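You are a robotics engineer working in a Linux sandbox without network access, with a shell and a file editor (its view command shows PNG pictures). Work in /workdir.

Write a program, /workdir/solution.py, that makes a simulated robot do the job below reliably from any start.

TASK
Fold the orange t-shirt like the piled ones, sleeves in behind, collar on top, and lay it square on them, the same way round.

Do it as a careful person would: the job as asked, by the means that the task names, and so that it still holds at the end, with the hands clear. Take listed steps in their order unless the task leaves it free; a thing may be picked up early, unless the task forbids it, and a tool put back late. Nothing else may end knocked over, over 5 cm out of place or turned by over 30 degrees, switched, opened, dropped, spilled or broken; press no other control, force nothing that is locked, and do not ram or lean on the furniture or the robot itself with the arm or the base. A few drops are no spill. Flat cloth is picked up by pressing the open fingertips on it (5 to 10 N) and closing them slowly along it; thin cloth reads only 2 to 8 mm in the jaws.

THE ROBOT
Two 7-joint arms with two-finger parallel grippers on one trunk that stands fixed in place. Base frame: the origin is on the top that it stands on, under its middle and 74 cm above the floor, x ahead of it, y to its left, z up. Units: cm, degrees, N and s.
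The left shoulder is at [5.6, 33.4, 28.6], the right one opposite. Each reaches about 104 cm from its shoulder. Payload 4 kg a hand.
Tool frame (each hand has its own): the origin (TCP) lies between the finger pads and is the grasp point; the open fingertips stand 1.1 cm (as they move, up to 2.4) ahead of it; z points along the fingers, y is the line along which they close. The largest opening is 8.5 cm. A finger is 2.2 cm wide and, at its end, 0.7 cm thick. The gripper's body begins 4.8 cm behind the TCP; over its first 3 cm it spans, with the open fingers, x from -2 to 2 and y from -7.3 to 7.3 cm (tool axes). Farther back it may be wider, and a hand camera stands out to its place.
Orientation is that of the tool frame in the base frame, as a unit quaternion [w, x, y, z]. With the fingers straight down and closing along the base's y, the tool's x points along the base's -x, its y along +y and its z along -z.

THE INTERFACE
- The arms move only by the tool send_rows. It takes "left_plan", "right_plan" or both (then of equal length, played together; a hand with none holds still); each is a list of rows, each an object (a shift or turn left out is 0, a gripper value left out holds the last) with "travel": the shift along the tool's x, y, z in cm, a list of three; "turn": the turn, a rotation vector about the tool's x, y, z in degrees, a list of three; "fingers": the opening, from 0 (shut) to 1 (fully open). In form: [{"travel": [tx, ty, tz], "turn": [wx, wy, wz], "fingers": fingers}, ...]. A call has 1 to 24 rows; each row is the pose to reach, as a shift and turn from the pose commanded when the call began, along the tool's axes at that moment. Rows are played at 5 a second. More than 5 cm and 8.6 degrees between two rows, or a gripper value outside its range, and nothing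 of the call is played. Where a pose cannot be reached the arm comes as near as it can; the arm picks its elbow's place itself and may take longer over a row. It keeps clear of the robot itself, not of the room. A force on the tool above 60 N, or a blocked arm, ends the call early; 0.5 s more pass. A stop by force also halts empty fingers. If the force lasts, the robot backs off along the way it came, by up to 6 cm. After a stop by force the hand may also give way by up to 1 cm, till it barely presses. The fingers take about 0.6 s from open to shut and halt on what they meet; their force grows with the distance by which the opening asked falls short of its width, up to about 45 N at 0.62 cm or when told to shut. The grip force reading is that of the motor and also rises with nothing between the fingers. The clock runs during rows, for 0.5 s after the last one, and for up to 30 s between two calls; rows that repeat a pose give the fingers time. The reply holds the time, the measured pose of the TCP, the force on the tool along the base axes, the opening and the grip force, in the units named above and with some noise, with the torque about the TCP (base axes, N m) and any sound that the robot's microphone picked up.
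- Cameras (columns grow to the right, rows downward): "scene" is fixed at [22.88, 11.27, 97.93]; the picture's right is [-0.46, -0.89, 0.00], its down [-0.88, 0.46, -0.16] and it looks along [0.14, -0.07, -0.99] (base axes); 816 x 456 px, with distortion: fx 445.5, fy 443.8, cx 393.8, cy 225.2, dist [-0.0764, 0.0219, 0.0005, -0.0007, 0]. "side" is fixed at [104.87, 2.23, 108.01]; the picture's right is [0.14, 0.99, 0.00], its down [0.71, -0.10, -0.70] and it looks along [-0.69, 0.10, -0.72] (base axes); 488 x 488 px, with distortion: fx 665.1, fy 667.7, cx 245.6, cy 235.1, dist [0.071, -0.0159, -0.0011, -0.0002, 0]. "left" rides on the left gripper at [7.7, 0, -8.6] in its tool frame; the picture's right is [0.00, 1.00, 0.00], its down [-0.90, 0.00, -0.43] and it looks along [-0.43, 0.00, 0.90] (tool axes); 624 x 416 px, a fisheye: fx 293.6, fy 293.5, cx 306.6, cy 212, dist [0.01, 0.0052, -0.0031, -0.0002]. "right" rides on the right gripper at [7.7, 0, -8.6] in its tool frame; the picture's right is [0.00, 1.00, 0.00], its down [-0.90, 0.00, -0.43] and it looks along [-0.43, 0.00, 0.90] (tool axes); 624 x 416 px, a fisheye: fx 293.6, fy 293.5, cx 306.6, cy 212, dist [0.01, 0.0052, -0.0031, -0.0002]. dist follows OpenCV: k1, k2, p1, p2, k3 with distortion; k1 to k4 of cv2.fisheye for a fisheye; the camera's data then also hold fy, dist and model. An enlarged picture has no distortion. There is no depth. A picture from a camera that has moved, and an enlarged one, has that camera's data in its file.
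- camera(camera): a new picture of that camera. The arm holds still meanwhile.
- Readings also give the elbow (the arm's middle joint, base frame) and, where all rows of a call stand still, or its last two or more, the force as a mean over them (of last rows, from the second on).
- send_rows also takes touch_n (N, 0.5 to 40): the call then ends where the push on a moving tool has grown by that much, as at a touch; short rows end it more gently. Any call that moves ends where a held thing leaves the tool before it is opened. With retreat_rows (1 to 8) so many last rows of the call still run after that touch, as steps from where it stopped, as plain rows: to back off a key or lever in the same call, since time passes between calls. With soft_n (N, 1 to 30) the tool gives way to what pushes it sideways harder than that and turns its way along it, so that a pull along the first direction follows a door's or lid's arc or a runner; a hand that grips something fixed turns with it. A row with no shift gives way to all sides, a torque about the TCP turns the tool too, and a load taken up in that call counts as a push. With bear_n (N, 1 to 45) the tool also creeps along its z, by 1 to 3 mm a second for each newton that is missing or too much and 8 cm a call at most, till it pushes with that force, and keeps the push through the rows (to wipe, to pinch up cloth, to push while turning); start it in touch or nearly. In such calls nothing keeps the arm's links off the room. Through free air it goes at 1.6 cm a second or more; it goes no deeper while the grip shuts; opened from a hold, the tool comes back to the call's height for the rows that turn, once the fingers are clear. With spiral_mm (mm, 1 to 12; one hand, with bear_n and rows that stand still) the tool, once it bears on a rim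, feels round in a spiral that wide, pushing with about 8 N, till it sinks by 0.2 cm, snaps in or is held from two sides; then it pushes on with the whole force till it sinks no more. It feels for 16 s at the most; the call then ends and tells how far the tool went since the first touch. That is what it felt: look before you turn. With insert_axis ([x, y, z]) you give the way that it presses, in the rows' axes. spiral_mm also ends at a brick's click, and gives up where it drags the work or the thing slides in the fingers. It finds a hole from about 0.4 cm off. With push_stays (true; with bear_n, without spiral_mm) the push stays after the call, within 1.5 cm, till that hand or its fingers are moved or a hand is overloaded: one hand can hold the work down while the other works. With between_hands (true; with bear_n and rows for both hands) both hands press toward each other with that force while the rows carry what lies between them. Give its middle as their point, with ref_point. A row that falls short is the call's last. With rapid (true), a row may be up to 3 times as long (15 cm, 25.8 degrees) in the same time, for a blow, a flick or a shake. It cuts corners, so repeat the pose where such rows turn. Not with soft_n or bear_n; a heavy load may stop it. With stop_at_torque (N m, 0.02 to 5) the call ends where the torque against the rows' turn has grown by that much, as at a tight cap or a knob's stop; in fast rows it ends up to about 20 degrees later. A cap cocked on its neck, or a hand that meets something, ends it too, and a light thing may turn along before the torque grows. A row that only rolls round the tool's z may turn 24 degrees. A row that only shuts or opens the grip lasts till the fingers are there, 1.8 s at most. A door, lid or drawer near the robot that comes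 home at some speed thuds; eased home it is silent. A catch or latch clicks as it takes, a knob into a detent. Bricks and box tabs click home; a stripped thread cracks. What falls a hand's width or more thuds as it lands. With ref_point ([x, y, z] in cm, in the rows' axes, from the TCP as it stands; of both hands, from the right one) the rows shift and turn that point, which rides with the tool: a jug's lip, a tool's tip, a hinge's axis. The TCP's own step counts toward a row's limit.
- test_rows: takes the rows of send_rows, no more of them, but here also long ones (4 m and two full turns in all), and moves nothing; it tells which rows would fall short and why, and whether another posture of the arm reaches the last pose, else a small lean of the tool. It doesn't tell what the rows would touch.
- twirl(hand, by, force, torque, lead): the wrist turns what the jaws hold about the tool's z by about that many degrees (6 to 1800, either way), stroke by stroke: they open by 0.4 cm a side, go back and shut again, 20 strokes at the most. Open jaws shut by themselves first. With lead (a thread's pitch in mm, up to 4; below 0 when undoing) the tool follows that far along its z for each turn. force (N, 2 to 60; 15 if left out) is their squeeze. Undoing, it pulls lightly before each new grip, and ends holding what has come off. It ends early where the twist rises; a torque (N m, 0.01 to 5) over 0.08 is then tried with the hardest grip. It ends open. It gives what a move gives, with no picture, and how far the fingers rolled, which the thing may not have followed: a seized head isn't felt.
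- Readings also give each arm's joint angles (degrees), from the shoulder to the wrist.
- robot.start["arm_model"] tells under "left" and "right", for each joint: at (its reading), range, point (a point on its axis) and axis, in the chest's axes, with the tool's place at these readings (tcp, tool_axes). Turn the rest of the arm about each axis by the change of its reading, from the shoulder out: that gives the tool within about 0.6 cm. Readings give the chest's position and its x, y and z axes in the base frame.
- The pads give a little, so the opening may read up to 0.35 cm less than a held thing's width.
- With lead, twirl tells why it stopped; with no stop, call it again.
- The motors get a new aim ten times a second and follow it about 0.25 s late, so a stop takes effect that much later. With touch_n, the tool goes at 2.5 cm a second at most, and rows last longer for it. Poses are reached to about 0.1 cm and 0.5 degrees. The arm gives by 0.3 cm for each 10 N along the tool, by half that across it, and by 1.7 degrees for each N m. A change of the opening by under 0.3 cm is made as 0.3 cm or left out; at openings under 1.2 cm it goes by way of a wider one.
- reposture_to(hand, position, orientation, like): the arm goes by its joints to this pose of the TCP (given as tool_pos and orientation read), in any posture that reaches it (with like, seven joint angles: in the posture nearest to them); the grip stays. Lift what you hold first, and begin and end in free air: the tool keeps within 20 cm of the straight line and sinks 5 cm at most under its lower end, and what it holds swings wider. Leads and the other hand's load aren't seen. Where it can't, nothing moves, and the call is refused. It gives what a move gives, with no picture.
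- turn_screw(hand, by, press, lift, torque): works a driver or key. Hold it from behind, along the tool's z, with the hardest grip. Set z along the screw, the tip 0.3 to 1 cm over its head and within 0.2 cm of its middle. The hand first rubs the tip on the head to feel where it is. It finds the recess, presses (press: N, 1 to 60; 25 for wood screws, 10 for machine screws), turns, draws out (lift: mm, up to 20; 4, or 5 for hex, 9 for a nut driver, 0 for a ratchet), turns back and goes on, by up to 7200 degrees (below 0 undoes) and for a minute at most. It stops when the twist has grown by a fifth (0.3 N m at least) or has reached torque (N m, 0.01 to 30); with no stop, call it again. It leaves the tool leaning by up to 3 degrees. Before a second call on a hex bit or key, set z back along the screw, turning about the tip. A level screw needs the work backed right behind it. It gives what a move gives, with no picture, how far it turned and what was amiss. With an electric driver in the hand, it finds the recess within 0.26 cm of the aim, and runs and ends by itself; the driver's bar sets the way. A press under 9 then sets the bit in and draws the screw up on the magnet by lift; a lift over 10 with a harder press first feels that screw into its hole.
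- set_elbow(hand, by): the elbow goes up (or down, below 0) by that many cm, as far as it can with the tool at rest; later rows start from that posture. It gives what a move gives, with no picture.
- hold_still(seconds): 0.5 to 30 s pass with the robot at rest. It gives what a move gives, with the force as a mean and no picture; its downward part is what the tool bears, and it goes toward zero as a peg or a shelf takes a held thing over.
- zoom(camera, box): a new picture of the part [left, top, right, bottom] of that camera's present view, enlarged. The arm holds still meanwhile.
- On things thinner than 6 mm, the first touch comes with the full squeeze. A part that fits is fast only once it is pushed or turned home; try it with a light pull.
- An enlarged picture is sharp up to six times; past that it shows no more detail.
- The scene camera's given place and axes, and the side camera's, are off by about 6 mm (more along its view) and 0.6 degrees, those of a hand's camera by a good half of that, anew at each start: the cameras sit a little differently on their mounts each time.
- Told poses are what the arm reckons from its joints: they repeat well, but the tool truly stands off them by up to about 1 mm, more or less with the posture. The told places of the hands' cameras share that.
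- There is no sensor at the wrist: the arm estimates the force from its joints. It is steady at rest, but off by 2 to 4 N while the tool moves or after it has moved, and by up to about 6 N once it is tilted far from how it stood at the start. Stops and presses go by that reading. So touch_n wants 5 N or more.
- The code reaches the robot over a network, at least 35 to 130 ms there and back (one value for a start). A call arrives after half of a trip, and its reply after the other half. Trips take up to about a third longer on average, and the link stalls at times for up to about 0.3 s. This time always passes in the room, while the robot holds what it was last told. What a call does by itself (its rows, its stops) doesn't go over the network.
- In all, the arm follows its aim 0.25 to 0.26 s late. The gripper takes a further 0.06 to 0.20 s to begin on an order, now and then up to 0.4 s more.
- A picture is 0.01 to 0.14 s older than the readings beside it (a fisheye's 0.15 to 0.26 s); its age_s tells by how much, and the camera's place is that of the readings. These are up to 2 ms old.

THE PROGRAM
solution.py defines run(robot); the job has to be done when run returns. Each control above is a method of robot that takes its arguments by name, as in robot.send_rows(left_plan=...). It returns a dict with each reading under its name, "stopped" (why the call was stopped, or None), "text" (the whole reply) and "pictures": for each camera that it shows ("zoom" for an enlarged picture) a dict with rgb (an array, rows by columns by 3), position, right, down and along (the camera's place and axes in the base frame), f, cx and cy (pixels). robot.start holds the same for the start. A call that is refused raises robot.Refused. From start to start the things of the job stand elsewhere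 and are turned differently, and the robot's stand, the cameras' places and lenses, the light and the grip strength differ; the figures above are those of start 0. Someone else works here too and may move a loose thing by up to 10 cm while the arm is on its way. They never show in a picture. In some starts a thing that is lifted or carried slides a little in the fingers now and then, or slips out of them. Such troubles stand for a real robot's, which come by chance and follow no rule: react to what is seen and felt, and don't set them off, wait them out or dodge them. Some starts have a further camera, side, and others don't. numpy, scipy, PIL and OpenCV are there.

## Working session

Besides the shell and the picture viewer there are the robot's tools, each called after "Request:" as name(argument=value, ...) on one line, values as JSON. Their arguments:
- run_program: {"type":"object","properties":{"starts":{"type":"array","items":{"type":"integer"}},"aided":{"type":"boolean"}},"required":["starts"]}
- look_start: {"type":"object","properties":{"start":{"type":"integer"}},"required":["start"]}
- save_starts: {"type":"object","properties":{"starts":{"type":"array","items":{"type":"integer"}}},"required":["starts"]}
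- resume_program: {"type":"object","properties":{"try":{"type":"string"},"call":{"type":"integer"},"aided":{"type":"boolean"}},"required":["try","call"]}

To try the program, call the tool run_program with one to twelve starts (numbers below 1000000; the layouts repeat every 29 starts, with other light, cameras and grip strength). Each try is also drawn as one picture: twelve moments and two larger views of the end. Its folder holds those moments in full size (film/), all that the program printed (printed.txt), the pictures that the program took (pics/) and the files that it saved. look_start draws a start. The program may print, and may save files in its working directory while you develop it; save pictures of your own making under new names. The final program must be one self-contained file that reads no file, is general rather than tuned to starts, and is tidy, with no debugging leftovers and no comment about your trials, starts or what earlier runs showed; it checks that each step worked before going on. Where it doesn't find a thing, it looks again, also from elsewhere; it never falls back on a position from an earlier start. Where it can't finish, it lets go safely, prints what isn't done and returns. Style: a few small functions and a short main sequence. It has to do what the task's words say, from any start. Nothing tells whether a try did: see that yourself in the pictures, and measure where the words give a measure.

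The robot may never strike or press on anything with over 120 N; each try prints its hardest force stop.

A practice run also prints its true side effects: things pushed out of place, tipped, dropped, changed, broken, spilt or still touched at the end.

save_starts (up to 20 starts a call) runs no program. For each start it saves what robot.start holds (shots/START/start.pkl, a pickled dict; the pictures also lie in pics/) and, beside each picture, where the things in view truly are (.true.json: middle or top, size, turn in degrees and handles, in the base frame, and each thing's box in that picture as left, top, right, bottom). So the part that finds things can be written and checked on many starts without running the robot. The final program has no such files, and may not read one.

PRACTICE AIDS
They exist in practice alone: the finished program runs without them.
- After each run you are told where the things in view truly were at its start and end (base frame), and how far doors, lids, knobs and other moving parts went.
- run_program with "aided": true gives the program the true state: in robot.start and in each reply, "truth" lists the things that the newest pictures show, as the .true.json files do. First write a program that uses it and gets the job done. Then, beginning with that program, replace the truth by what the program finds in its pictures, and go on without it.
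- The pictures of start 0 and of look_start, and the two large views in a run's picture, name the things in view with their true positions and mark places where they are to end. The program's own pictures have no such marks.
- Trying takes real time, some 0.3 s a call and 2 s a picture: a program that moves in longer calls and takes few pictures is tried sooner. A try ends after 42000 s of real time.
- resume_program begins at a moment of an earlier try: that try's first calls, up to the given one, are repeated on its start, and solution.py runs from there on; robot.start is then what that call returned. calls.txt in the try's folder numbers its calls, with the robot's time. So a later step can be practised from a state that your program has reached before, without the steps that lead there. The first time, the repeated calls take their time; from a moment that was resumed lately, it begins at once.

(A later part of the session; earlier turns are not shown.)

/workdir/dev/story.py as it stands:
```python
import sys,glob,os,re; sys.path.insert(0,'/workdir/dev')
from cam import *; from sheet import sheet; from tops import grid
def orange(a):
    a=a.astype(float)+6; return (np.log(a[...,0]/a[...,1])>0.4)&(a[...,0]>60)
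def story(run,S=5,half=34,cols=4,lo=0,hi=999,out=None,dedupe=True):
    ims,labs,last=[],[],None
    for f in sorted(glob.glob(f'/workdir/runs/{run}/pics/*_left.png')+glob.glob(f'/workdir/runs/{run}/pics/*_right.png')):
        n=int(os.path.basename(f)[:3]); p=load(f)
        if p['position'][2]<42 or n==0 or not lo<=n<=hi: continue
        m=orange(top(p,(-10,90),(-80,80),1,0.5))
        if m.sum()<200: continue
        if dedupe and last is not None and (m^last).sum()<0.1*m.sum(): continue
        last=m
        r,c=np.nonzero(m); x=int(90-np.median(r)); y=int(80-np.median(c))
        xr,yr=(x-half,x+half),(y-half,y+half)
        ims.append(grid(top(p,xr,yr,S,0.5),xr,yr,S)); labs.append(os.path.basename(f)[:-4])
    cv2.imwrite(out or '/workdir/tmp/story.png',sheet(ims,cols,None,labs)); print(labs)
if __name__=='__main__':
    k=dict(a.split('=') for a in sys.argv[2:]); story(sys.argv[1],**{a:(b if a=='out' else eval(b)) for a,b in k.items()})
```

```bash
cd /workdir && sed -n 360,720p src/d_job.py
```

```text
    """The frame at the point of the outline with the best score, among those that fingers can be set on."""
    ring = outline(shirt)
    hindrance = 4 * over(2.5 - lookup(scene.edge, ring)) + 2 * over(1.5 - lookup(scene.clear, ring))
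    return corner_at(shirt, ring[np.argmax(score(ring) - hindrance)])


def broad_corner(scene, shirt):
    middle, rounded = MAP[shirt].mean(), depth_in(morph(shirt, cv2.MORPH_OPEN, 3))
    return outermost(scene, shirt, lambda ring: np.abs(ring - middle) + 0.8 * lookup(rounded, ring))


def next_corner(scene, shirt, held, rounds):
    """A corner to try: after a round that failed, the far end of that round or else one that was not held."""
    if not held:
        return broad_corner(scene, shirt)
    if rounds % 3:
        return outermost(scene, shirt, lambda ring: np.abs(ring - held[0]) - np.abs(ring - held[1]) / 2)
    middle = MAP[shirt].mean()
    return outermost(scene, shirt, lambda ring: np.abs(ring - middle) - over(12 - np.abs(ring - np.c_[held])).sum(0))


def draw_out(rig, scene, shirt, corner, twist):
    """Lift the shirt by a corner and trail it along the table; give the frame of that corner."""
    hold, sites, stops = Frame(corner.world(-NEAR_INSET), corner.ahead), scene.sites(), laying_stops(42, 6)
    ends = [sites.origin, sites.world(-39)]
    costs = scene.effort(*ends[::-1 if scene.pile.frame.ahead.real < 0 else 1]) + scene.crowding(sites.world(TRAILED))
    costs += 3 * scene.brink(sites.world(np.array([-24, -36, -48])), 14) + scene.aloof(sites.world(-22))
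    stop_places, results = sites.world(stops[0][::2]), []
    for hand in HANDS:
        def planner(site):
            return cheapest([plan_ways({hand: way}, (0, -15, 15)) for way in solo_ways(hold, site, stops, twist)])

        carrying = reach_cost(hand, stop_places) + scene.straying(stop_places, stops[1][::2])
        results.append(choose_site(sites, costs + carrying.sum(1) + reach_cost(hand, hold.origin), planner))
    _, site, ways = cheapest(results)
    pinch(rig, scene, ways, shirt, LIGHT)
    hang(rig, ways)
    carry(rig, ways, HANGING + 1)
    let_go(rig)
    return site


def stretch(rig, scene, ways):
    """Draw the hands apart till the hanging cloth is taut, and fit the rest of their ways to that width."""
    def apart():
        return abs(place_of(rig.pose("left") - rig.pose("right")))

    planned = place_of(ways["left"][-1] - ways["right"][-1])
    outward = make_pose(unit(planned) * (52 - apart()) / 2, 0, 0)
    rig.move({"left": [rig.pose("left") + outward], "right": [rig.pose("right") - outward]}, touch_n=5)
    rig.call("hold_still", seconds=0.5)
    check_held(rig)
    change, results = unit(planned) * (apart() - 1) - planned, []
    for share in (0.5, 0.25, 0.75, 0, 1):
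        moved = {hand: make_pose(place_of(ways[hand]) + part * change, *ways[hand].T[2:4])[HANGING:]
                 for hand, part in zip(HANDS, (share, share - 1))}
        cost, moved = plan_ways(moved)
        results.append((cost + abs(share - 0.5) + scene.effort(*(place_of(moved[hand][-1:]) for hand in HANDS)), moved))
    return cheapest(results)[1]


def opening_cost(scene, sites, stops, nearward, leftward):
    """How awkward it is to lay the opened shirt at these sites, with its near end and the left hand to those sides."""
    shoulders = [sites.world(-8 + 22 * nearward), sites.world(-23 + 8 * nearward)]
    cloth = sites.world(OPENED.real + nearward * OPENED.imag)
    return (carrying_cost(scene, sites, stops, 23 * leftward) + scene.crowding(cloth) + scene.aloof(sites.world(-13))
            + scene.effort(*shoulders[::1 if nearward == leftward else -1]) + 1.5 * nearward.imag)


def plan_opening(scene, near, far):
    """The best site and ways for laying the shirt down by the holds at its two ends."""
    span, sites, stops, results = near.origin - far.origin, scene.sites(), laying_stops(32, 3), []
    for nearward, leftward in itertools.product((1j, -1j), repeat=2):
        hold, left = Frame(far.origin + span / 2, unit(span) / nearward), leftward * abs(span) / 2

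        def planner(site):
            ways = pair_ways(hold, 0, site, stops, left, 46 / abs(span))
            for hand, corner in zip(HANDS, (near, far) if nearward == leftward else (far, near)):
                ways[hand][0, 3] += np.clip(bearing((corner.ahead / span) ** 2) / 2, -45, 45)
            return plan_ways(ways, (0, -20, 20))

        if pair_cost(hold.world(left), hold.world(-left)) < pair_cost(hold.world(-left), hold.world(left)) + 3:
            turning = np.abs(sites.ahead - hold.ahead)[:, 0] ** 2 / 2
            results.append(choose_site(sites, opening_cost(scene, sites, stops, nearward, leftward) + turning, planner))
    return cheapest(results)[1:]


def open_out(rig, scene, trail):
    """Take both ends of the trailed shirt, hang it taut and lay it down; give its likely frame and the places held."""
    shirt = look_for_shirt(rig, trail.world(-20)).shirt
    near = outermost(scene, shirt, lambda ring: trail.local(ring).real - np.abs(trail.local(ring).imag) / 4)
    far = outermost(scene, shirt, lambda ring: np.abs(ring - near.origin))
    near, far = Frame(near.world(-NEAR_INSET), near.ahead), Frame(far.world(-FAR_INSET), far.ahead)
    site, ways = plan_opening(scene, near, far)
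    pinch(rig, scene, ways, shirt, LIGHT)
    rig.squeeze()
    hang(rig, ways)
    laying = stretch(rig, scene, ways)
    carry(rig, laying)
    let_go(rig, 2 * site.ahead)
    order = sorted(HANDS, key=lambda hand: abs(place_of(ways[hand][0]) - near.origin))
    return Frame(site.world(8), site.ahead), [place_of(laying[hand][-1]) for hand in order]


def edge_hold(scene, shirt, frame, grip):
    """A hold for two hands just inside the cloth's edge ahead of a frame, and the local place of its left end."""
    local = frame.local(MAP[morph(shirt, cv2.MORPH_OPEN, 1)])
    holds = frame.world(local - grip.inset)
    hindrance = (over(3 - np.abs(lookup(scene.clear, frame.world(local - 1)))) ** 2
                 + over(4.2 - lookup(scene.edge, holds)) ** 2 + 4 * over(1.2 - lookup(depth_in(shirt), holds)) ** 2)
    score = local.real - 1.5 * hindrance
    left, right = (holds[np.argmax(score - 1.3 * np.abs(side * local.imag - grip.across))] for side in (1, -1))
    return Frame((left + right) / 2, unit(left - right) / 1j), 1j * abs(left - right) / 2


def spread(rig, scene, shirt, frame, grip, turn_over=False):
    """Lift the shirt by one end and lay it where it can be folded; give its likely frame, or None if out of reach."""
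    from_middle = grip.along - HEM.real / 2
    end, (flats, folding), results = np.sign(from_middle), scene.folding, []
    hold, across = edge_hold(scene, shirt, Frame(frame.origin, end * frame.ahead), grip)
    outward, hold = hold.ahead, Frame(hold.origin, -hold.ahead if turn_over else hold.ahead)
    sites = Frame(flats.world(grip.along), end * flats.ahead)
    stops = laying_stops(abs(from_middle) - HEM.real / 2, 3, 5)
    for left in (across, -across):
        def planner(site):
            return plan_ways(pair_ways(hold, -outward, site, stops, left), (0, -25, 25, -55, 55))

        carrying = carrying_cost(scene, sites, stops, left) + pair_cost(hold.world(left), hold.world(-left))
        results.append(choose_site(sites, folding + 0.3 * carrying, planner, 6))
    _, site, ways = cheapest(results)
    if not is_safe(ways):
        return None
    pinch(rig, scene, ways, shirt, FIRM, outward)
    hang(rig, ways)
    carry(rig, ways, HANGING + 1)
    let_go(rig, 4 * site.ahead)
    return scene.note_use(Frame(site.world(-end * grip.along), end * site.ahead))


def sleeves_aside(scene, shirt, frame):
    """Tell that no sleeve lies on the body: each one shows beside it, or hangs over the table's edge."""
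    local = frame.local(MAP[shirt])
    return all(area((side * local.imag > HEM.imag + 1) & (local.real > WAIST)) > 9
               or lookup(scene.edge, frame.world(-12 + 18j * side)) < 1 for side in (1, -1))


def ready_to_fold(scene, view, frame, lifts):
    """Tell if the flat shirt lies face up and at a good enough site; less will do after several lifts."""
    return (area(view.printed) > 10 and (lifts > 2 or sleeves_aside(scene, view.shirt, frame))
            and folding_cost(scene, frame) < scene.folding[1].min() + 10 + 10 * lifts)


def ends_in_shape(scene, shirt, guess):
    """The grips at the shirt's ends that can be made out, each with its frame; and the frame of a flat shirt."""
    skirt_misfit, skirt = likeliest_match(shirt, SKIRT, guess, scene.edge < 0.5)
    misfit, whole = match(shirt, SKIRT + YOKE)
    if skirt_misfit < 0.74 and misfit < 1:
        return [(BY_HEM, whole), (BY_SHOULDERS, whole)], whole if find_collar(shirt, whole)[0] < 0.9 else None
    upper_misfit, upper = match(shirt, YOKE, guess)
    if upper_misfit > 0.35 or abs(upper.origin - guess.origin) > 6:
        upper_misfit, upper = cheapest([match(shirt, edges) for edges in (UPPER_EDGE, mirrored(UPPER_EDGE))])
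    return [(BY_HEM, skirt)] * int(skirt_misfit < 0.74) + [(BY_SHOULDERS, upper)] * int(upper_misfit < 0.73), None


def free_edge(shirt, held):
    """The frame of a shirt whose hem would run from the corner that hung lowest to the nearer place held."""
    ring = outline(shirt)
    lowest = ring[np.argmax(np.abs(((ring - held[0]) / (held[1] - held[0])).imag))]
    corner = ring[np.argmax(np.abs(ring - lowest) - 0.7 * np.abs(ring - min(held, key=lambda at: abs(at - lowest))))]
    ahead = 1j * unit(lowest - corner) * np.sign(((MAP[shirt].mean() - lowest) / (lowest - corner)).imag)
    return Frame((lowest + corner) / 2 - HEM.real * ahead, ahead)


def spread_by_any(rig, scene, view, ends):
    """Spread the shirt by the first end in reach, turning it over if it lies face down; give the grip and its frame."""
    for grip, frame in ends:
        face_down = area(view.printed) < 1.5 and frame.local(MAP[view.shirt]).real.max() > -6
        laid = spread(rig, scene, view.shirt, frame, grip, face_down)
        if laid:
            return grip, laid
    return None, None


def lay_flat(rig, scene, guess):
    """Get the shirt to lie flat, face up, at a good site; give its frame, at the neck."""
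    held, rounds, lifts, grip = [], 0, 0, None
    while rig.time() < TIME_LIMIT:
        view = look_for_shirt(rig, guess.world(-21))
        ends, flat = ends_in_shape(scene, view.shirt, guess)
        if flat:
            if ready_to_fold(scene, view, flat, lifts):
                return flat
        elif lifts > 3 or area(view.shirt) < 600:
            ends = []
        elif held and not lifts:
            ends.append((BY_HEM, free_edge(view.shirt, held)))
        else:
            ends.sort(key=lambda end: end[0] == grip)
        (grip, guess), lifts = spread_by_any(rig, scene, view, ends), lifts + 1
        if not grip:
            trail = draw_out(rig, scene, view.shirt, next_corner(scene, view.shirt, held, rounds), TWISTS[rounds % 3])
            (guess, held), rounds, lifts = open_out(rig, scene, trail), rounds + 1, 0
    raise Impasse("the shirt would not lie flat")


# ---------------------------------------------------------------- folding

WAIST_GRIP, WIDE_GRIP = 5.5, 7  # how far from its middle the strip is held
NARROWEST = 15  # a strip that is narrower than this has folds in it
SLACK, ROLL = 0.4, 12  # while it hangs the hands close in and roll inward, which keeps the tucked sides in
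LAST_STOP = -8.7  # where along the pile the waist is set down
ROUNDING = 1.1  # by how much a folded shirt is larger than its top looks


def shape(left, right):
    """The edges that show of a shirt that is that wide to either side of its middle."""
    hem = HEM.real + 1j * np.array([left, left, -right, -right]) + [17, 0, 0, 17]
    return [[-1.3 - 8j, *NECKLINE, -1.3 + 8j], hem]


def centred(shirt, frame):
    """The frame swung about the middle of the hem till it runs through that of the collar."""
    unlikeness, neck = find_collar(shirt, frame)
    return Frame(neck, unit(neck - frame.world(HEM.real))) if unlikeness < 1 else frame


def tuck(rig, scene, shirt, frame, side, drag):
    """Lift one fold line till the side beyond it hangs free, and lay the line back with that side underneath."""
    outward, local = 1j * side * frame.ahead, frame.local(MAP[shirt])
    line = local.real[np.abs(local.imag - side * (FOLD - 1)) < 1]
    ends = min(np.percentile(line, 99.5) - 2.7, COLLAR_END + 1), line.min() + 2
    inward, heights = np.array([0, 4.2, 14, 7, -drag]), [0, 10.4, 16, 8, 1.2]
    ways = [make_pose(frame.world(end + 1j * side * fold) - inward * outward, heights, bearing(frame.ahead))
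            for end, fold in zip(ends, (FOLD - TAPER, FOLD + TAPER))]
    _, ways = cheapest([plan_ways(dict(zip(order, ways)), (0, -12, 12)) for order in (HANDS, HANDS[::-1])])
    pinch(rig, scene, ways, shirt, FIRM)
    carry(rig, ways, 1, 3)
    carry(rig, ways, 3, step=3)
    let_go(rig, outward)


def piling_ways(pile, hold, grip):
    """The cost and the ways of bringing a strip onto the pile, held that far to either side of its waist's middle."""
    length, shares = -WAIST - 1, np.array([1, 1, 0.5, 0])
    stops = LAST_STOP + length * shares, PILE_TOP + length * shares + [3, 0, 1.2, 2.4]
    ways = pair_ways(hold, 0, pile, stops, 1j * grip * np.sign(pile.ahead.real))
    inward = np.r_[0, np.ones(len(shares) + 2), 0.5] * unit(place_of(ways["right"] - ways["left"]))
    closing_in = make_pose(SLACK * inward, 0, 0, ROLL * inward)
    return plan_ways({"left": ways["left"] + closing_in, "right": ways["right"] - closing_in}, (0,), range(-40, 41, 10))


def plan_piling(pile, hold):
    """Like piling_ways, with the wide grip only where the hands need the room."""
    wide_cost, wide_ways = piling_ways(pile, hold, WIDE_GRIP)
    return cheapest([piling_ways(pile, hold, WAIST_GRIP), (wide_cost + 15, wide_ways)])


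def pile_up(rig, scene, shirt, strip):
    """Lift the strip by its waist, so that it hangs doubled, and lay it on the pile with the collar half on top."""
    if not look_for_pile(rig, scene, scene.pile.frame.origin):
        raise Setback("the pile is not in full view")
    waist, local = strip.length / 2 + WAIST, strip.frame.local(MAP[shirt])
    middle = local.imag[np.abs(local.real - waist) < 2].mean()
    _, ways = plan_piling(scene.pile.frame, Frame(strip.frame.world(waist + 1j * middle), strip.frame.ahead))
    pinch(rig, scene, ways, shirt, DEEP)
    hang(rig, ways)
    carry(rig, ways, HANGING + 1, step=2.5)
    let_go(rig, -2.5 * scene.pile.frame.ahead, 3.5)


def fold_and_pile(rig, scene, frame):
    """Tuck both sides under, sleeves and all, till nothing stands out; then double the strip onto the pile."""
    widths = {1: HEM.imag, -1: HEM.imag}
    for _ in range(6):
        shirt = look_for_shirt(rig, frame.world(-20), 0.6).shirt
        misfit, frame = match(shirt, shape(*widths.values()), frame)
        if misfit > 1.4 or area(shirt & (np.abs(frame.local(MAP).real - WAIST) < 2)) / 4 < NARROWEST:
            break
        frame = centred(shirt, frame)
        across = frame.local(MAP[shirt]).imag
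        standing_out = [side for side in widths if (side * across).max() > STRIP + 1.6]
        with recovering(rig, scene):
            if not standing_out:
                return pile_up(rig, scene, shirt, box_round(shirt, frame.ahead))
            side = max(standing_out, key=widths.get)
            tuck(rig, scene, shirt, frame, side, drag=1 if widths[-side] > STRIP else 0)
            widths[side] = STRIP
    raise Setback("the shirt is out of shape")


def flaws_of(view, pile):
    """What may be amiss with the piled shirt, each as a share of what would still pass."""
    ring, beside = pile.frame.local(outline(view.shirt)), morph(view.shirt, cv2.MORPH_DILATE, 6)
    overhangs = np.array([xy(ring).max(0), -xy(ring).min(0)]) - (np.array(pile[1:]) + ROUNDING) / 2
    flanks = [side * ring.imag[(side * ring.imag > 5) & (np.abs(ring.real) < 9)] for side in (1, -1)]
    unlikeness, neck = find_collar(view.shirt, Frame(pile.frame.world(pile.length / 2), pile.frame.ahead))
    middle = (ring.imag.min() + ring.imag.max()) / 2
    return {"its edges are off those of the pile": np.abs(overhangs).max() / 2.5,
            "its size is not that of the others": np.abs(overhangs.sum(0)).max() / 2.5,
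            "something sticks out": max(flank.max() - np.median(flank) if len(flank) else 9 for flank in flanks) / 1.5,
            "it is not smooth": creasing(view, pile.frame) / 0.12,
            "it is not square": (1 - area(view.shirt) / np.ptp(xy(ring), axis=0).prod()) / 0.2,
            "its front and collar do not show on top": unlikeness if area(view.printed) > 20 else 9,
            "its collar is off the middle": abs(pile.frame.local(neck).imag - middle) / 2.5,
            "the pile shows beside it": area(view.blue & beside) / 70}


def inspect(rig, scene):
    """A view of the piled shirt, its worst flaw and how grave that is."""
    view = look_for_shirt(rig, scene.pile.frame.origin, PILE_TOP + 1.8)
    return view, *max(flaws_of(view, scene.pile).items(), key=lambda flaw: flaw[1])


# ---------------------------------------------------------------- the job

FUSSY_TILL, LAST_REFOLD, TIME_LIMIT = 350, 900, 1400  # s; while there is time, only a clear pass will do


def do_job(rig):
    """Go through the steps, anew after a setback, till the shirt lies neatly on the pile."""
    scene = guess = None
    for _ in range(20):
        with recovering(rig, scene):
            if not scene:
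                scene, guess = survey(rig)
                continue
            fold_and_pile(rig, scene, lay_flat(rig, scene, guess))
            view, flaw, gravity = inspect(rig, scene)
            if gravity < np.interp(rig.time(), [FUSSY_TILL, LAST_REFOLD], [0.8, 1]):
                return
            if rig.time() > LAST_REFOLD:
                raise Impasse("the shirt lies on the pile, but " + flaw)
            print("Folding again:", flaw)
            folded = box_round(view.shirt, scene.pile.frame.ahead).frame
            guess = spread(rig, scene, view.shirt, folded, BY_NECK) or Frame(folded.world(21), folded.ahead)
    raise Impasse("the shirt is not folded on the pile")


def run(robot):
    try:
        do_job(Rig(robot))
        print("The shirt lies folded on the pile.")
    except Impasse as reason:
        print("Not done:", reason)
```

```bash
cd /workdir && cat dev/stories.py && cat dev/fin.py | head -80 && ls -d runs/* 2>/dev/null | tail -30; ls
```

```text
import sys; sys.path.insert(0,'/workdir/dev')
from story import *
k=dict(S=2.7,half=34,cols=8,lo=9); out='/workdir/tmp/a.png'; ims=[]
for a in sys.argv[1:]:
    if a.startswith('out='): out=a[4:]
    elif '=' in a: k[a.split('=')[0]]=eval(a.split('=')[1])
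for r in sys.argv[1:]:
    if '=' not in r: story(r,**k,out='/workdir/tmp/s.png'); ims.append(cv2.imread('/workdir/tmp/s.png'))
W=max(i.shape[1] for i in ims); cv2.imwrite(out,np.vstack([np.pad(i,((0,6),(0,W-i.shape[1]),(0,0))) for i in ims]))
import sys,glob,os,re,json; sys.path.insert(0,'/workdir/dev')
from cam import *; from sheet import sheet
heading=lambda d:np.exp(1j*np.radians(d))
def pile_of(run):
    i=int(run.split('start')[1])%29; b=[t for t in json.load(open(f'/workdir/shots/{i}/pics/000_scene.true.json'))['things'] if 'blue' in t['name']][0]
    return complex(*b['centre'][:2]),heading(b['yaw']+90)
def rect(p,o,a,z,S=11,half=17):
    g=(half-(np.arange(2*half*S)+.5)/S); W=o+a*(g[:,None]+1j*g[None]); uv=project(p,np.dstack([W.real,W.imag,np.full(W.shape,z)])).astype(np.float32)
    return cv2.remap(p['rgb'],uv[...,0],uv[...,1],cv2.INTER_CUBIC)[...,::-1].copy()
def boxes(im,S=11,half=17):
    for m,c in ((0,(255,120,0)),(2.5,(0,0,0))): cv2.rectangle(im,(round(S*(half-9.45-m)),round(S*(half-11.45-m))),(round(S*(half+9.45+m)),round(S*(half+11.45+m))),c,1)
    return im
def crop(p,c,r=20,N=374):
    u=project(p,np.array([c]))[0]; d=np.linalg.norm(np.array(c)-p['position']); k=r/d*p['f']; M=np.float32([[N/2/k,0,N/2-u[0]*N/2/k],[0,N/2/k,N/2-u[1]*N/2/k]]); return cv2.warpAffine(p['rgb'],M,(N,N),flags=cv2.INTER_CUBIC)[...,::-1].copy()
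if __name__=='__main__':
    ims=[];labs=[]
    for run in sys.argv[1:]:
        o,a=pile_of(run); F=[f for f in sorted(glob.glob(f'/workdir/runs/{run}/pics/*.png'))]; last=lambda pat,k=1:load([f for f in F if re.search(pat,f)][-k])
        ims+=[boxes(rect(last('left|right'),o,a,5.5)),crop(last('side',3),[o.real+10*a.real,o.imag+10*a.imag,16],24),crop(last('side',2),[o.real,o.imag,6]),crop(last('side'),[o.real,o.imag,6])]; labs+=[run,'','','']
    cv2.imwrite('/workdir/tmp/a.png',sheet(ims,4,None,labs))
runs/023_start542
runs/023_start543
runs/023_start545
runs/023_start547
runs/023_start548
runs/023_start550
runs/024_start551
runs/024_start553
runs/024_start558
runs/024_start560
runs/024_start566
runs/024_start567
runs/024_start572
runs/024_start573
runs/024_start574
runs/024_start575
runs/024_start577
runs/024_start578
runs/025_start581
runs/025_start583
runs/025_start585
runs/025_start588
runs/025_start590
runs/025_start591
runs/025_start593
runs/025_start595
runs/025_start597
runs/025_start599
runs/025_start603
runs/025_start606
dev
pics
runs
shots
solution.py
src
start0
tmp
```

```bash
cd /workdir && for p in $(ls runs | cut -c1-3 | sort -u); do n=$(ls -d runs/${p}_* | wc -l); mx=0; sm=0; for r in runs/${p}_*; do t=$(tail -1 $r/calls.txt | grep -oE '[0-9]+\.[0-9]+' | head -1); echo -n "$t "; done; echo; echo "$p n=$n  $(stat -c %y $(ls -d runs/${p}_* | head -1)/calls.txt | cut -c1-19)"; done 2>&1 | tail -60; head -5 runs/025_start603/calls.txt; cat dev/story.py
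```

```text
tail: cannot open 'runs/003_start9/calls.txt' for reading: No such file or directory
 
stat: cannot statx 'runs/003_start9/calls.txt': No such file or directory
003 n=1  
24.9 
004 n=1  1970-01-01 00:00:00
2.0 2.0 3.0 2.1 3.0 3.5 3.9 2.7 3.7 2.8 2.8 1.7 
005 n=12  1970-01-01 00:00:00
58.5 60.2 
006 n=2  1970-01-01 00:00:00
81.1 80.8 94.2 85.4 94.1 95.0 
008 n=6  1970-01-01 00:00:00
19.1 
009 n=1  1970-01-01 00:00:00
18.3 
010 n=1  1970-01-01 00:00:00
14.9 15.5 15.5 15.5 16.8 16.0 15.3 15.7 14.7 16.0 15.5 15.7 
011 n=12  1970-01-01 00:00:00
15.7 15.2 15.9 16.4 15.8 15.9 
012 n=6  1970-01-01 00:00:00
263.8 269.1 252.6 254.3 250.2 263.0 
013 n=6  1970-01-01 00:00:00
280.9 225.2 283.4 274.2 290.5 265.3 
014 n=6  1970-01-01 00:00:00
225.9 426.4 197.9 391.1 417.9 192.8 
015 n=6  1970-01-01 00:00:00
292.2 256.4 205.5 199.2 237.2 296.5 
016 n=6  1970-01-01 00:00:00
367.7 278.1 553.2 305.9 217.6 287.9 
017 n=6  1970-01-01 00:00:00
201.7 400.1 359.9 305.2 199.4 333.9 
018 n=6  1970-01-01 00:00:00
486.2 539.4 527.2 490.5 492.7 488.6 
019 n=6  1970-01-01 00:00:00
88.5 
020 n=1  1970-01-01 00:00:00
491.7 471.4 473.8 480.5 533.1 539.8 
021 n=6  1970-01-01 00:00:00
264.3 277.7 187.8 204.1 207.2 233.1 266.5 256.2 288.6 216.4 290.8 221.5 
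022 n=12  1970-01-01 00:00:00
483.3 225.7 217.6 547.6 463.0 526.9 209.6 510.3 469.4 220.0 499.8 211.9 
023 n=12  1970-01-01 00:00:00
266.5 254.0 209.1 715.0 584.2 272.0 266.6 209.8 253.9 223.9 478.6 438.4 
024 n=12  1970-01-01 00:00:00
1413.0 204.6 212.1 210.8 216.7 212.3 210.3 924.7 1098.6 278.0 1332.4 237.5 
025 n=12  1970-01-01 00:00:00
1 7.5 s reposture_to
2 15.5 s reposture_to
3 15.6 s camera
4 15.7 s camera
5 19.4 s send_rows
import sys,glob,os,re; sys.path.insert(0,'/workdir/dev')
from cam import *; from sheet import sheet; from tops import grid
def orange(a):
    a=a.astype(float)+6; return (np.log(a[...,0]/a[...,1])>0.4)&(a[...,0]>60)
def story(run,S=5,half=34,cols=4,lo=0,hi=999,out=None,dedupe=True):
    ims,labs,last=[],[],None
    for f in sorted(glob.glob(f'/workdir/runs/{run}/pics/*_left.png')+glob.glob(f'/workdir/runs/{run}/pics/*_right.png')):
        n=int(os.path.basename(f)[:3]); p=load(f)
        if p['position'][2]<42 or n==0 or not lo<=n<=hi: continue
        m=orange(top(p,(-10,90),(-80,80),1,0.5))
        if m.sum()<200: continue
        if dedupe and last is not None and (m^last).sum()<0.1*m.sum(): continue
        last=m
        r,c=np.nonzero(m); x=int(90-np.median(r)); y=int(80-np.median(c))
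        xr,yr=(x-half,x+half),(y-half,y+half)
        ims.append(grid(top(p,xr,yr,S,0.5),xr,yr,S)); labs.append(os.path.basename(f)[:-4])
    cv2.imwrite(out or '/workdir/tmp/story.png',sheet(ims,cols,None,labs)); print(labs)
if __name__=='__main__':
    k=dict(a.split('=') for a in sys.argv[2:]); story(sys.argv[1],**{a:(b if a=='out' else eval(b)) for a,b in k.items()})
```

```bash
cd /workdir && for r in 581 595 597 603 599; do echo == $r; cat runs/025_start$r/printed.txt | uniq -c; done
```

```text
== 581
      1 Setback: the shirt is out of shape
      1 Folding again: something sticks out
      1 Setback: the shirt has slipped from the fingers
      1 Not done: the shirt would not lie flat
== 595
      1 Folding again: its size is not that of the others
      1 Folding again: its front and collar do not show on top
      1 The shirt lies folded on the pile.
== 597
      2 Setback: the shirt has been moved
      1 Folding again: something sticks out
     16 Setback: a hand did not get to its place
      1 Not done: the shirt is not folded on the pile
== 603
      1 Folding again: its size is not that of the others
      4 Setback: a hand did not get to its place
      1 Not done: the shirt lies on the pile, but it is not smooth
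== 599
      1 The shirt lies folded on the pile.
```

```bash
cd /workdir && python3 dev/stories.py 025_start603 025_start595 S=3.2 cols=8 half=34 hi=215
```

```text
['011_right', '026_right', '046_right', '065_right', '082_right', '096_right', '098_left', '114_left', '133_right', '144_right', '160_right', '176_right', '191_right', '205_right']
['011_right', '026_right', '045_right', '064_right', '079_right', '093_right', '109_right', '123_right', '139_right', '153_right', '155_left', '171_left', '185_right', '196_right', '214_right']
```

View /workdir/tmp/a.png

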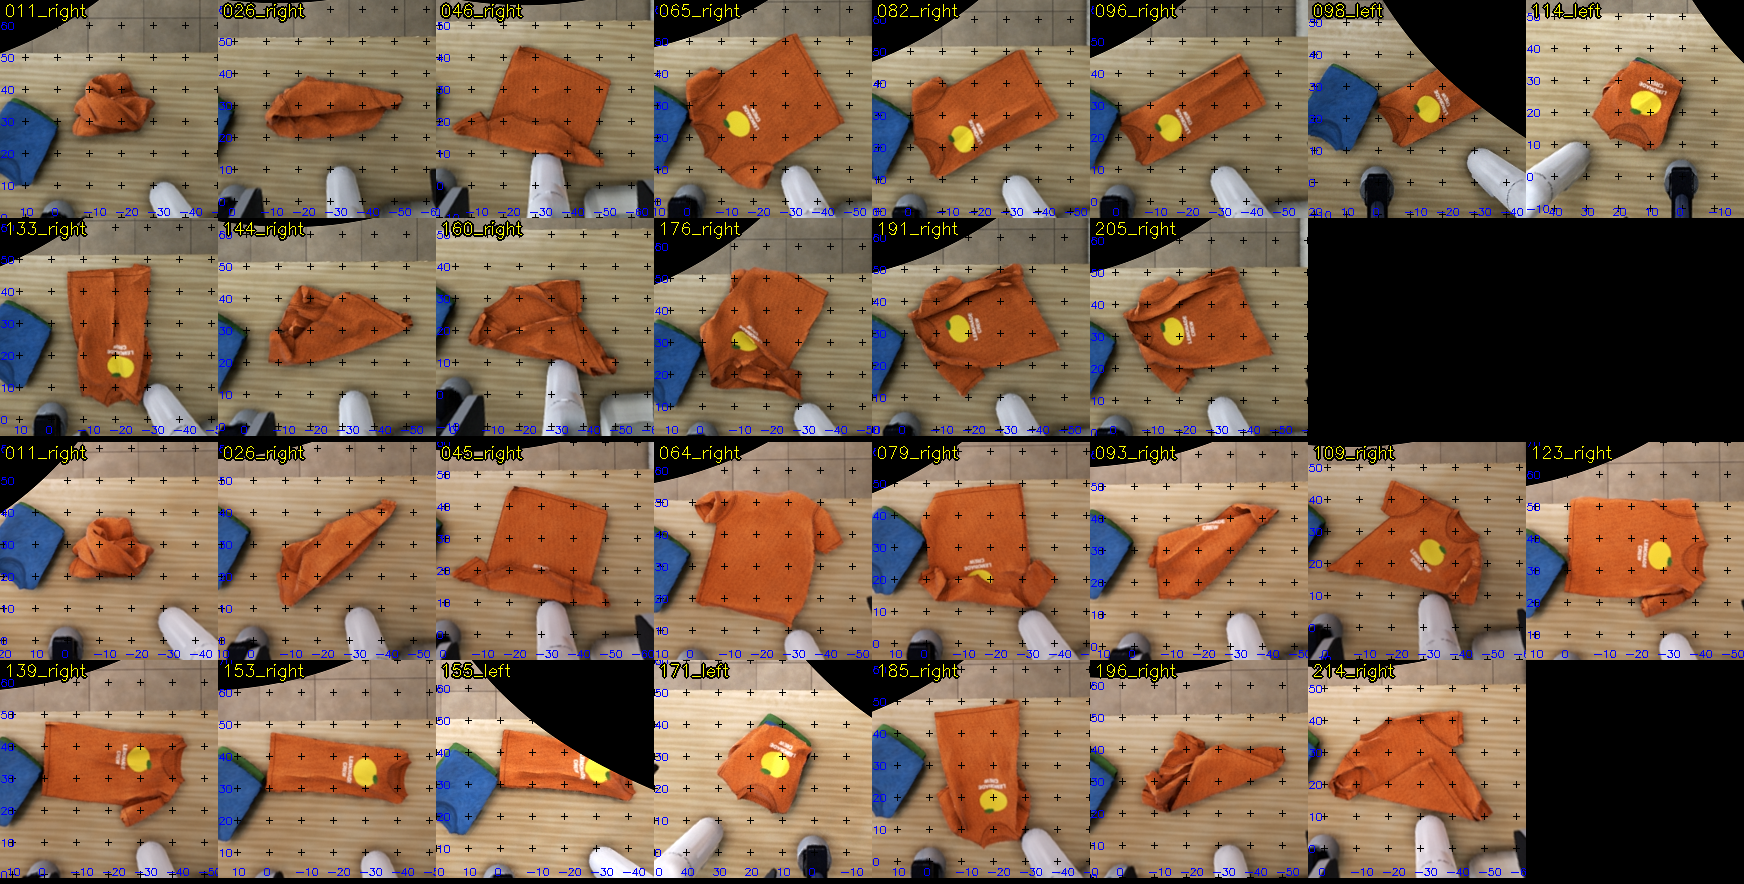

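```bash
cd /workdir && ls runs/025_start603/pics | grep png | sed -n 95,140p | tr '\n' ' '; echo; sed -n 95,116p runs/025_start603/calls.txt; ls runs/025_start595/pics | grep png | grep -E '^1(5[3-9]|6|7[01])' | tr '\n' ' '; ls runs/025_start603/ runs/025_start603/film; cat runs/025_start603/pics/104_*.json | head -60
```

```text
480_right.png 482_left.png 483_right.png 500_right.png 502_right.png 511_right.png 513_left.png 514_right.png 527_right.png 529_left.png 530_right.png 542_right.png 544_left.png 545_right.png 554_right.png 556_right.png 558_left.png 559_right.png 569_right.png 571_left.png 572_right.png 581_right.png 583_left.png 585_left.png 586_right.png 596_left.png 
95 232.5 s send_rows
96 234.2 s send_rows
97 236.4 s send_rows
98 237.2 s send_rows
99 238.9 s send_rows
100 240.5 s send_rows
101 245.2 s send_rows
102 250.3 s send_rows
103 253.2 s send_rows
104 258.4 s send_rows
105 258.5 s camera
106 263.0 s send_rows
107 263.1 s camera
108 264.5 s send_rows
109 266.2 s send_rows
110 268.3 s send_rows
111 272.9 s send_rows
112 278.1 s send_rows
113 281.0 s send_rows
114 284.1 s send_rows
115 284.2 s camera
116 289.4 s send_rows
153_right.png 155_left.png 158_left.png 159_right.png 171_left.png runs/025_start603/:
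calls.txt
film
film.png
pics
printed.txt
solution.py

runs/025_start603/film:
00_0s.png
01_56s.png
02_96s.png
03_162s.png
04_233s.png
05_323s.png
06_457s.png
07_633s.png
08_828s.png
09_1022s.png
10_1198s.png
11_1332s.pngcat: 'runs/025_start603/pics/104_*.json': No such file or directory
```

```bash
cd /workdir && cat dev/harness.py; cat dev/brief.py; cat tmp/f10.py; cat tmp/k1.py; cat tmp/v.py; ls runs/024_start566
```

```text
import time as _time, sys as _sys
_LOG = open('log.txt', 'w'); _T0 = _time.time(); _N = [0]
def log(*a): _LOG.write(' '.join(map(str, a)) + '\n'); _LOG.flush()
def _r(v, n=1): return str(np.round(np.asarray(v, float), n).tolist()).replace(' ', '').replace('.0,', ',').replace('.0]', ']')
def _c(z): return '(%.1f,%.1f)' % (np.real(z), np.imag(z))
def _where():
    f = _sys._getframe(2); st = []
    while f:
        if f.f_globals is globals() and not f.f_code.co_name.startswith(('_', '<')) and f.f_code.co_name not in ('call', 'move', 'run', 'picture'): st.append(f.f_code.co_name)
        f = f.f_back
    return '/'.join(st[::-1][-3:])
class _Out(BaseException): pass
_call = Rig.call
def _logged(self, control, **k):
    if _time.time() - _T0 > WALL and not self.holding: raise _Out()
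    r = _call(self, control, **k); _N[0] += 1
    head = '%d t%.1f w%d %s %s' % (_N[0], self.state['time_s'], _time.time() - _T0, _where(), k.get('camera', ''))
    if control == 'camera':
        for t in r.get('truth') or []:
            if 'own_corners' in t: head += ' TRUTH own %s neck %s open %s top %s' % (_r(t['own_corners']), _r(t['neck']), t['lies_open'], t['top_z'])
    else:
        for h in HANDS:
            if h + '_plan' in k or k.get('hand') == h: head += ' | %s %s F%s w%s ff%.0f q%s' % (h[0], _r(self.pose(h)), _r(r[h + '_force'], 0), r[h + '_grip_width'], r[h + '_finger_force'], _r(r[h + '_joint angles'], 0))
        odd = [l for l in r['text'].split('\n') if l and not l.startswith(('left_', 'right_', 'chest', 'time', 'truth')) and 'joints allow' not in l]
        if r['stopped'] or odd: head += ' !! %s %s' % (str(r['stopped'])[:110].replace('the force on the tool changed by as much as was asked; the commanded pose now', 'TOUCH'), str(odd)[:200] if not r['stopped'] else '')
    log(head); return r
Rig.call = _logged
def _spy(name, after):
    f = globals()[name]
    def _g(*a, **k):
        r = f(*a, **k); after(r, *a, **k); return r
    globals()[name] = _g
def _shots(r, rig, *a, **k):
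    for c in ('scene', 'side'):
        if c in rig.robot.start['pictures']: rig.call('camera', camera=c)
_spy('carry', _shots)
_spy('match', lambda r, m, e, *a, **k: log('   match n%d %.2f at %s %.0f area %d' % (sum(map(len, e)), r[0], _c(r[1].origin), bearing(r[1].ahead), area(m))))
_spy('folding_sites', lambda r, *a: log('   folding min %.1f' % r[1].min()))
_spy('plan_piling', lambda r, *a: 'folding_sites' in _where() or log('   piling %.1f' % r[0]))
_spy('ready_to_fold', lambda r, sc, v, f, n: log('   ready', r, n, area(v.printed), sleeves_aside(sc, v.shirt, f), '%.1f' % tucking_cost(sc, f)))
_spy('choose_site', lambda r, *a: log('   site %.1f %s %.0f' % (r[0], _c(r[1].origin), bearing(r[1].ahead))))
_spy('find_pile', lambda r, *a: log('   pile', r[1], '%s %.1f %.1f x %.1f' % (_c(r[0].frame.origin), bearing(r[0].frame.ahead), r[0].length, r[0].width)))
_spy('flaws_of', lambda r, *a: log('   flaws', {k.split()[-1] if k.startswith('it is') else k.split()[1]: round(float(x), 2) for k, x in r.items()}))
_spy('box_round', lambda r, *a: log('   box %s %.1f %.1f x %.1f' % (_c(r.frame.origin), bearing(r.frame.ahead), r.length, r.width)))
_pile_up = pile_up
WAISTS = []
def pile_up(rig, *a):
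    v = WAISTS.pop(0) if WAISTS else {}; old = {k: globals()[k] for k in v}; globals().update(v); log('   WAIST', v)
    try: _pile_up(rig, *a)
    finally: globals().update(old)
    _shots(None, rig); log('   ALL', rig.call('camera', camera='scene').get('truth'))
_inspect = inspect
FORCE = 0
def inspect(*a):
    global FORCE
    view, flaw, gravity = _inspect(*a); FORCE -= 1
    return view, flaw, (gravity if FORCE < 0 else 2)
_spy('free_edge', lambda r, *a: log('   free_edge %s %.0f' % (_c(r.origin), bearing(r.ahead))))
_spy('is_safe', lambda r, *a: r or log('   PRINT unsafe'))
_print = print
def print(*a, **k):
    _print(*a, **k)
    if not k: log('   PRINT', *a)
_run = run
def run(robot):
    v = VARIANTS.get((*robot.start['left_tool_pos'], *robot.start['right_tool_pos']), {}); globals().update(v); log(v)
    try: _run(robot)
    except _Out: print('wall')
    except Exception:
        import traceback; log(traceback.format_exc()); print('EXC')
WALL = 6000
VARIANTS = {}
"""One line per operation of a run."""
import sys,re
for run in sys.argv[1:]:
    print('==',run); out=[]; ms=[]
    for l in open(f'/workdir/runs/{run}/log.txt'):
        l=l.rstrip(); m=re.match(r'(\d+) t(\S+) w\d+ (\S+)',l)
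        if m:
            H=re.findall(r'\| (l|r) \[([^]]*)\] F\[[^]]*\] w(\S+) ff(\d+)',l); f=lambda p:','.join('%.0f'%float(a) for a in p.split(',')[:3])
            if 'press_and' in m[3] and 'TOUCH' not in l: out.append('\n%s t%.0f [%s] %s %s'%(m[1],float(m[2]),' '.join(ms),m[3].split('/')[0],' '.join('%s(%s)%s'%(h,f(p),w) for h,p,w,_ in H))); ms=[]
            elif 'stretch' in m[3] and len(H)==2: out.append('taut%.0f'%abs(complex(*map(float,H[0][1].split(',')[:2]))-complex(*map(float,H[1][1].split(',')[:2]))))
            elif 'let_go' in m[3]: out.append('->'+' '.join('%s(%s)'%(h,f(p).rsplit(',',1)[0]) for h,p,w,_ in H))
            if '!!' in l and 'TOUCH' not in l and "None ['stops so far" not in l and "None ['hardest" not in l: out.append('\n    %s %s !!%s\n'%(m[1],m[3],l.split('!!')[1][:170]))
        elif l.startswith('   match'): ms.append(l.split()[2])
        elif l.startswith('   ready'): ms.append('R'+l.split()[1][0]+l.split()[4][0])
        elif l.startswith(('   PRINT','   flaws','   box','Trace','  File')): out.append('<'+l.strip().replace('PRINT ','').replace("'",'')+'>')
    print(' '.join(out))
"""all piled results, enlarged with local contrast; pickles the views"""
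import sys,glob,os,re,ast,pickle; sys.path.insert(0,'/workdir/dev')
from fin import *
out=[]
for d in sorted(glob.glob('/workdir/runs/0[12][0-9]_start*')):
    run=os.path.basename(d)
    if run<sys.argv[1] or not os.path.exists(d+'/log.txt'): continue
    L=open(d+'/log.txt').read().split('\n'); F=[f for f in sorted(glob.glob(d+'/pics/*.png')) if not os.path.basename(f).startswith('000') and re.search('left|right',os.path.basename(f))]; k=0; T=None
    for l in L:
        m=re.match(r'\d+ t\S+ w\d+ (\S+) (left|right)( TRUTH own (\S+) neck (\S+) open \S+ top (\S+)|$)',l)
        if m: last=F[k] if k<len(F) else None,m; k+=1
        m=re.match(r'   pile True \((\S+),(\S+)\) (\S+) (\S+) x (\S+)',l)
        if m: est=[float(a) for a in m.groups()]
        if l.startswith('   ALL ['): T={t['name'].split()[-2]:t for t in ast.literal_eval(l[7:])}
        if l.startswith('   flaws') and T and 'blue' in T:
            f,m=last; out.append(dict(run=run,f=f,est=est,T=T,neck=ast.literal_eval(m[5]),own=ast.literal_eval(m[4]),flaws=l))
pickle.dump(out,open('/workdir/tmp/piled.pkl','wb')); print(len(out))
ims=[];labs=[]
for o in out:
    b=o['T']['blue']; c=complex(*b['centre'][:2]); a=heading(b['yaw']+90); a*=np.sign((heading(o['est'][2])/a).real)
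    im=rect(load(o['f']),c,a,5.5,11,16); ims.append(boxes(im,11,16)); labs.append(o['run'].replace('start','')+' '+os.path.basename(o['f'])[:3])
cv2.imwrite('/workdir/tmp/a.png',sheet(ims,5,None,labs))
"""offline: table estimates and piled results of clean runs"""
import sys,glob,os,re,pickle; sys.path.insert(0,'/workdir/dev')
import mock; from fin import *
from multiprocessing import Pool
S=mock.load()
def pics(run): return [f for f in sorted(glob.glob(f'/workdir/runs/{run}/pics/*_left.png')+glob.glob(f'/workdir/runs/{run}/pics/*_right.png')) if not os.path.basename(f).startswith('000')]
def job(run):
    out=[]; pile=None
    for f in pics(run):
        p=load(f)
        if p['position'][2]<42: continue
        v=S.read_view(p,S.PILE_TOP-1.2)
        if S.area(v.blue)>200:
            b,whole=S.find_pile(v); d=abs(complex(*p['position'][:2])-b.frame.origin)
            if whole and (pile is None or d<20): pile=b
        elif pile and S.area(v.shirt)>200 and abs(S.MAP[v.shirt].mean()-pile.frame.origin)<5:
            out.append(dict(run=run,f=f,est=[pile.frame.origin.real,pile.frame.origin.imag,S.bearing(pile.frame.ahead),pile.length,pile.width]))
    return out
if __name__=='__main__':
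    runs=[os.path.basename(d) for d in sorted(glob.glob('/workdir/runs/%s*'%sys.argv[1]))]
    with Pool(2) as P: out=sum(P.map(job,runs,1),[])
    pickle.dump(out,open('/workdir/tmp/piled.pkl','wb')); ims=[];labs=[]
    for o in out:
        im=rect(load(o['f']),complex(*o['est'][:2]),heading(o['est'][2]),6,11,16); ims.append(boxes(im,11,16)); labs.append(o['run'][-3:]+' '+os.path.basename(o['f'])[:3])
    cv2.imwrite('/workdir/tmp/a.png',sheet(ims,5,None,labs))
import sys; sys.path.insert(0,'/workdir/dev'); from variants import write
write({},int(sys.argv[1]),''.join(a+'\n' for a in sys.argv[2:]))
calls.txt
film
film.png
log.txt
pics
printed.txt
solution.py
```

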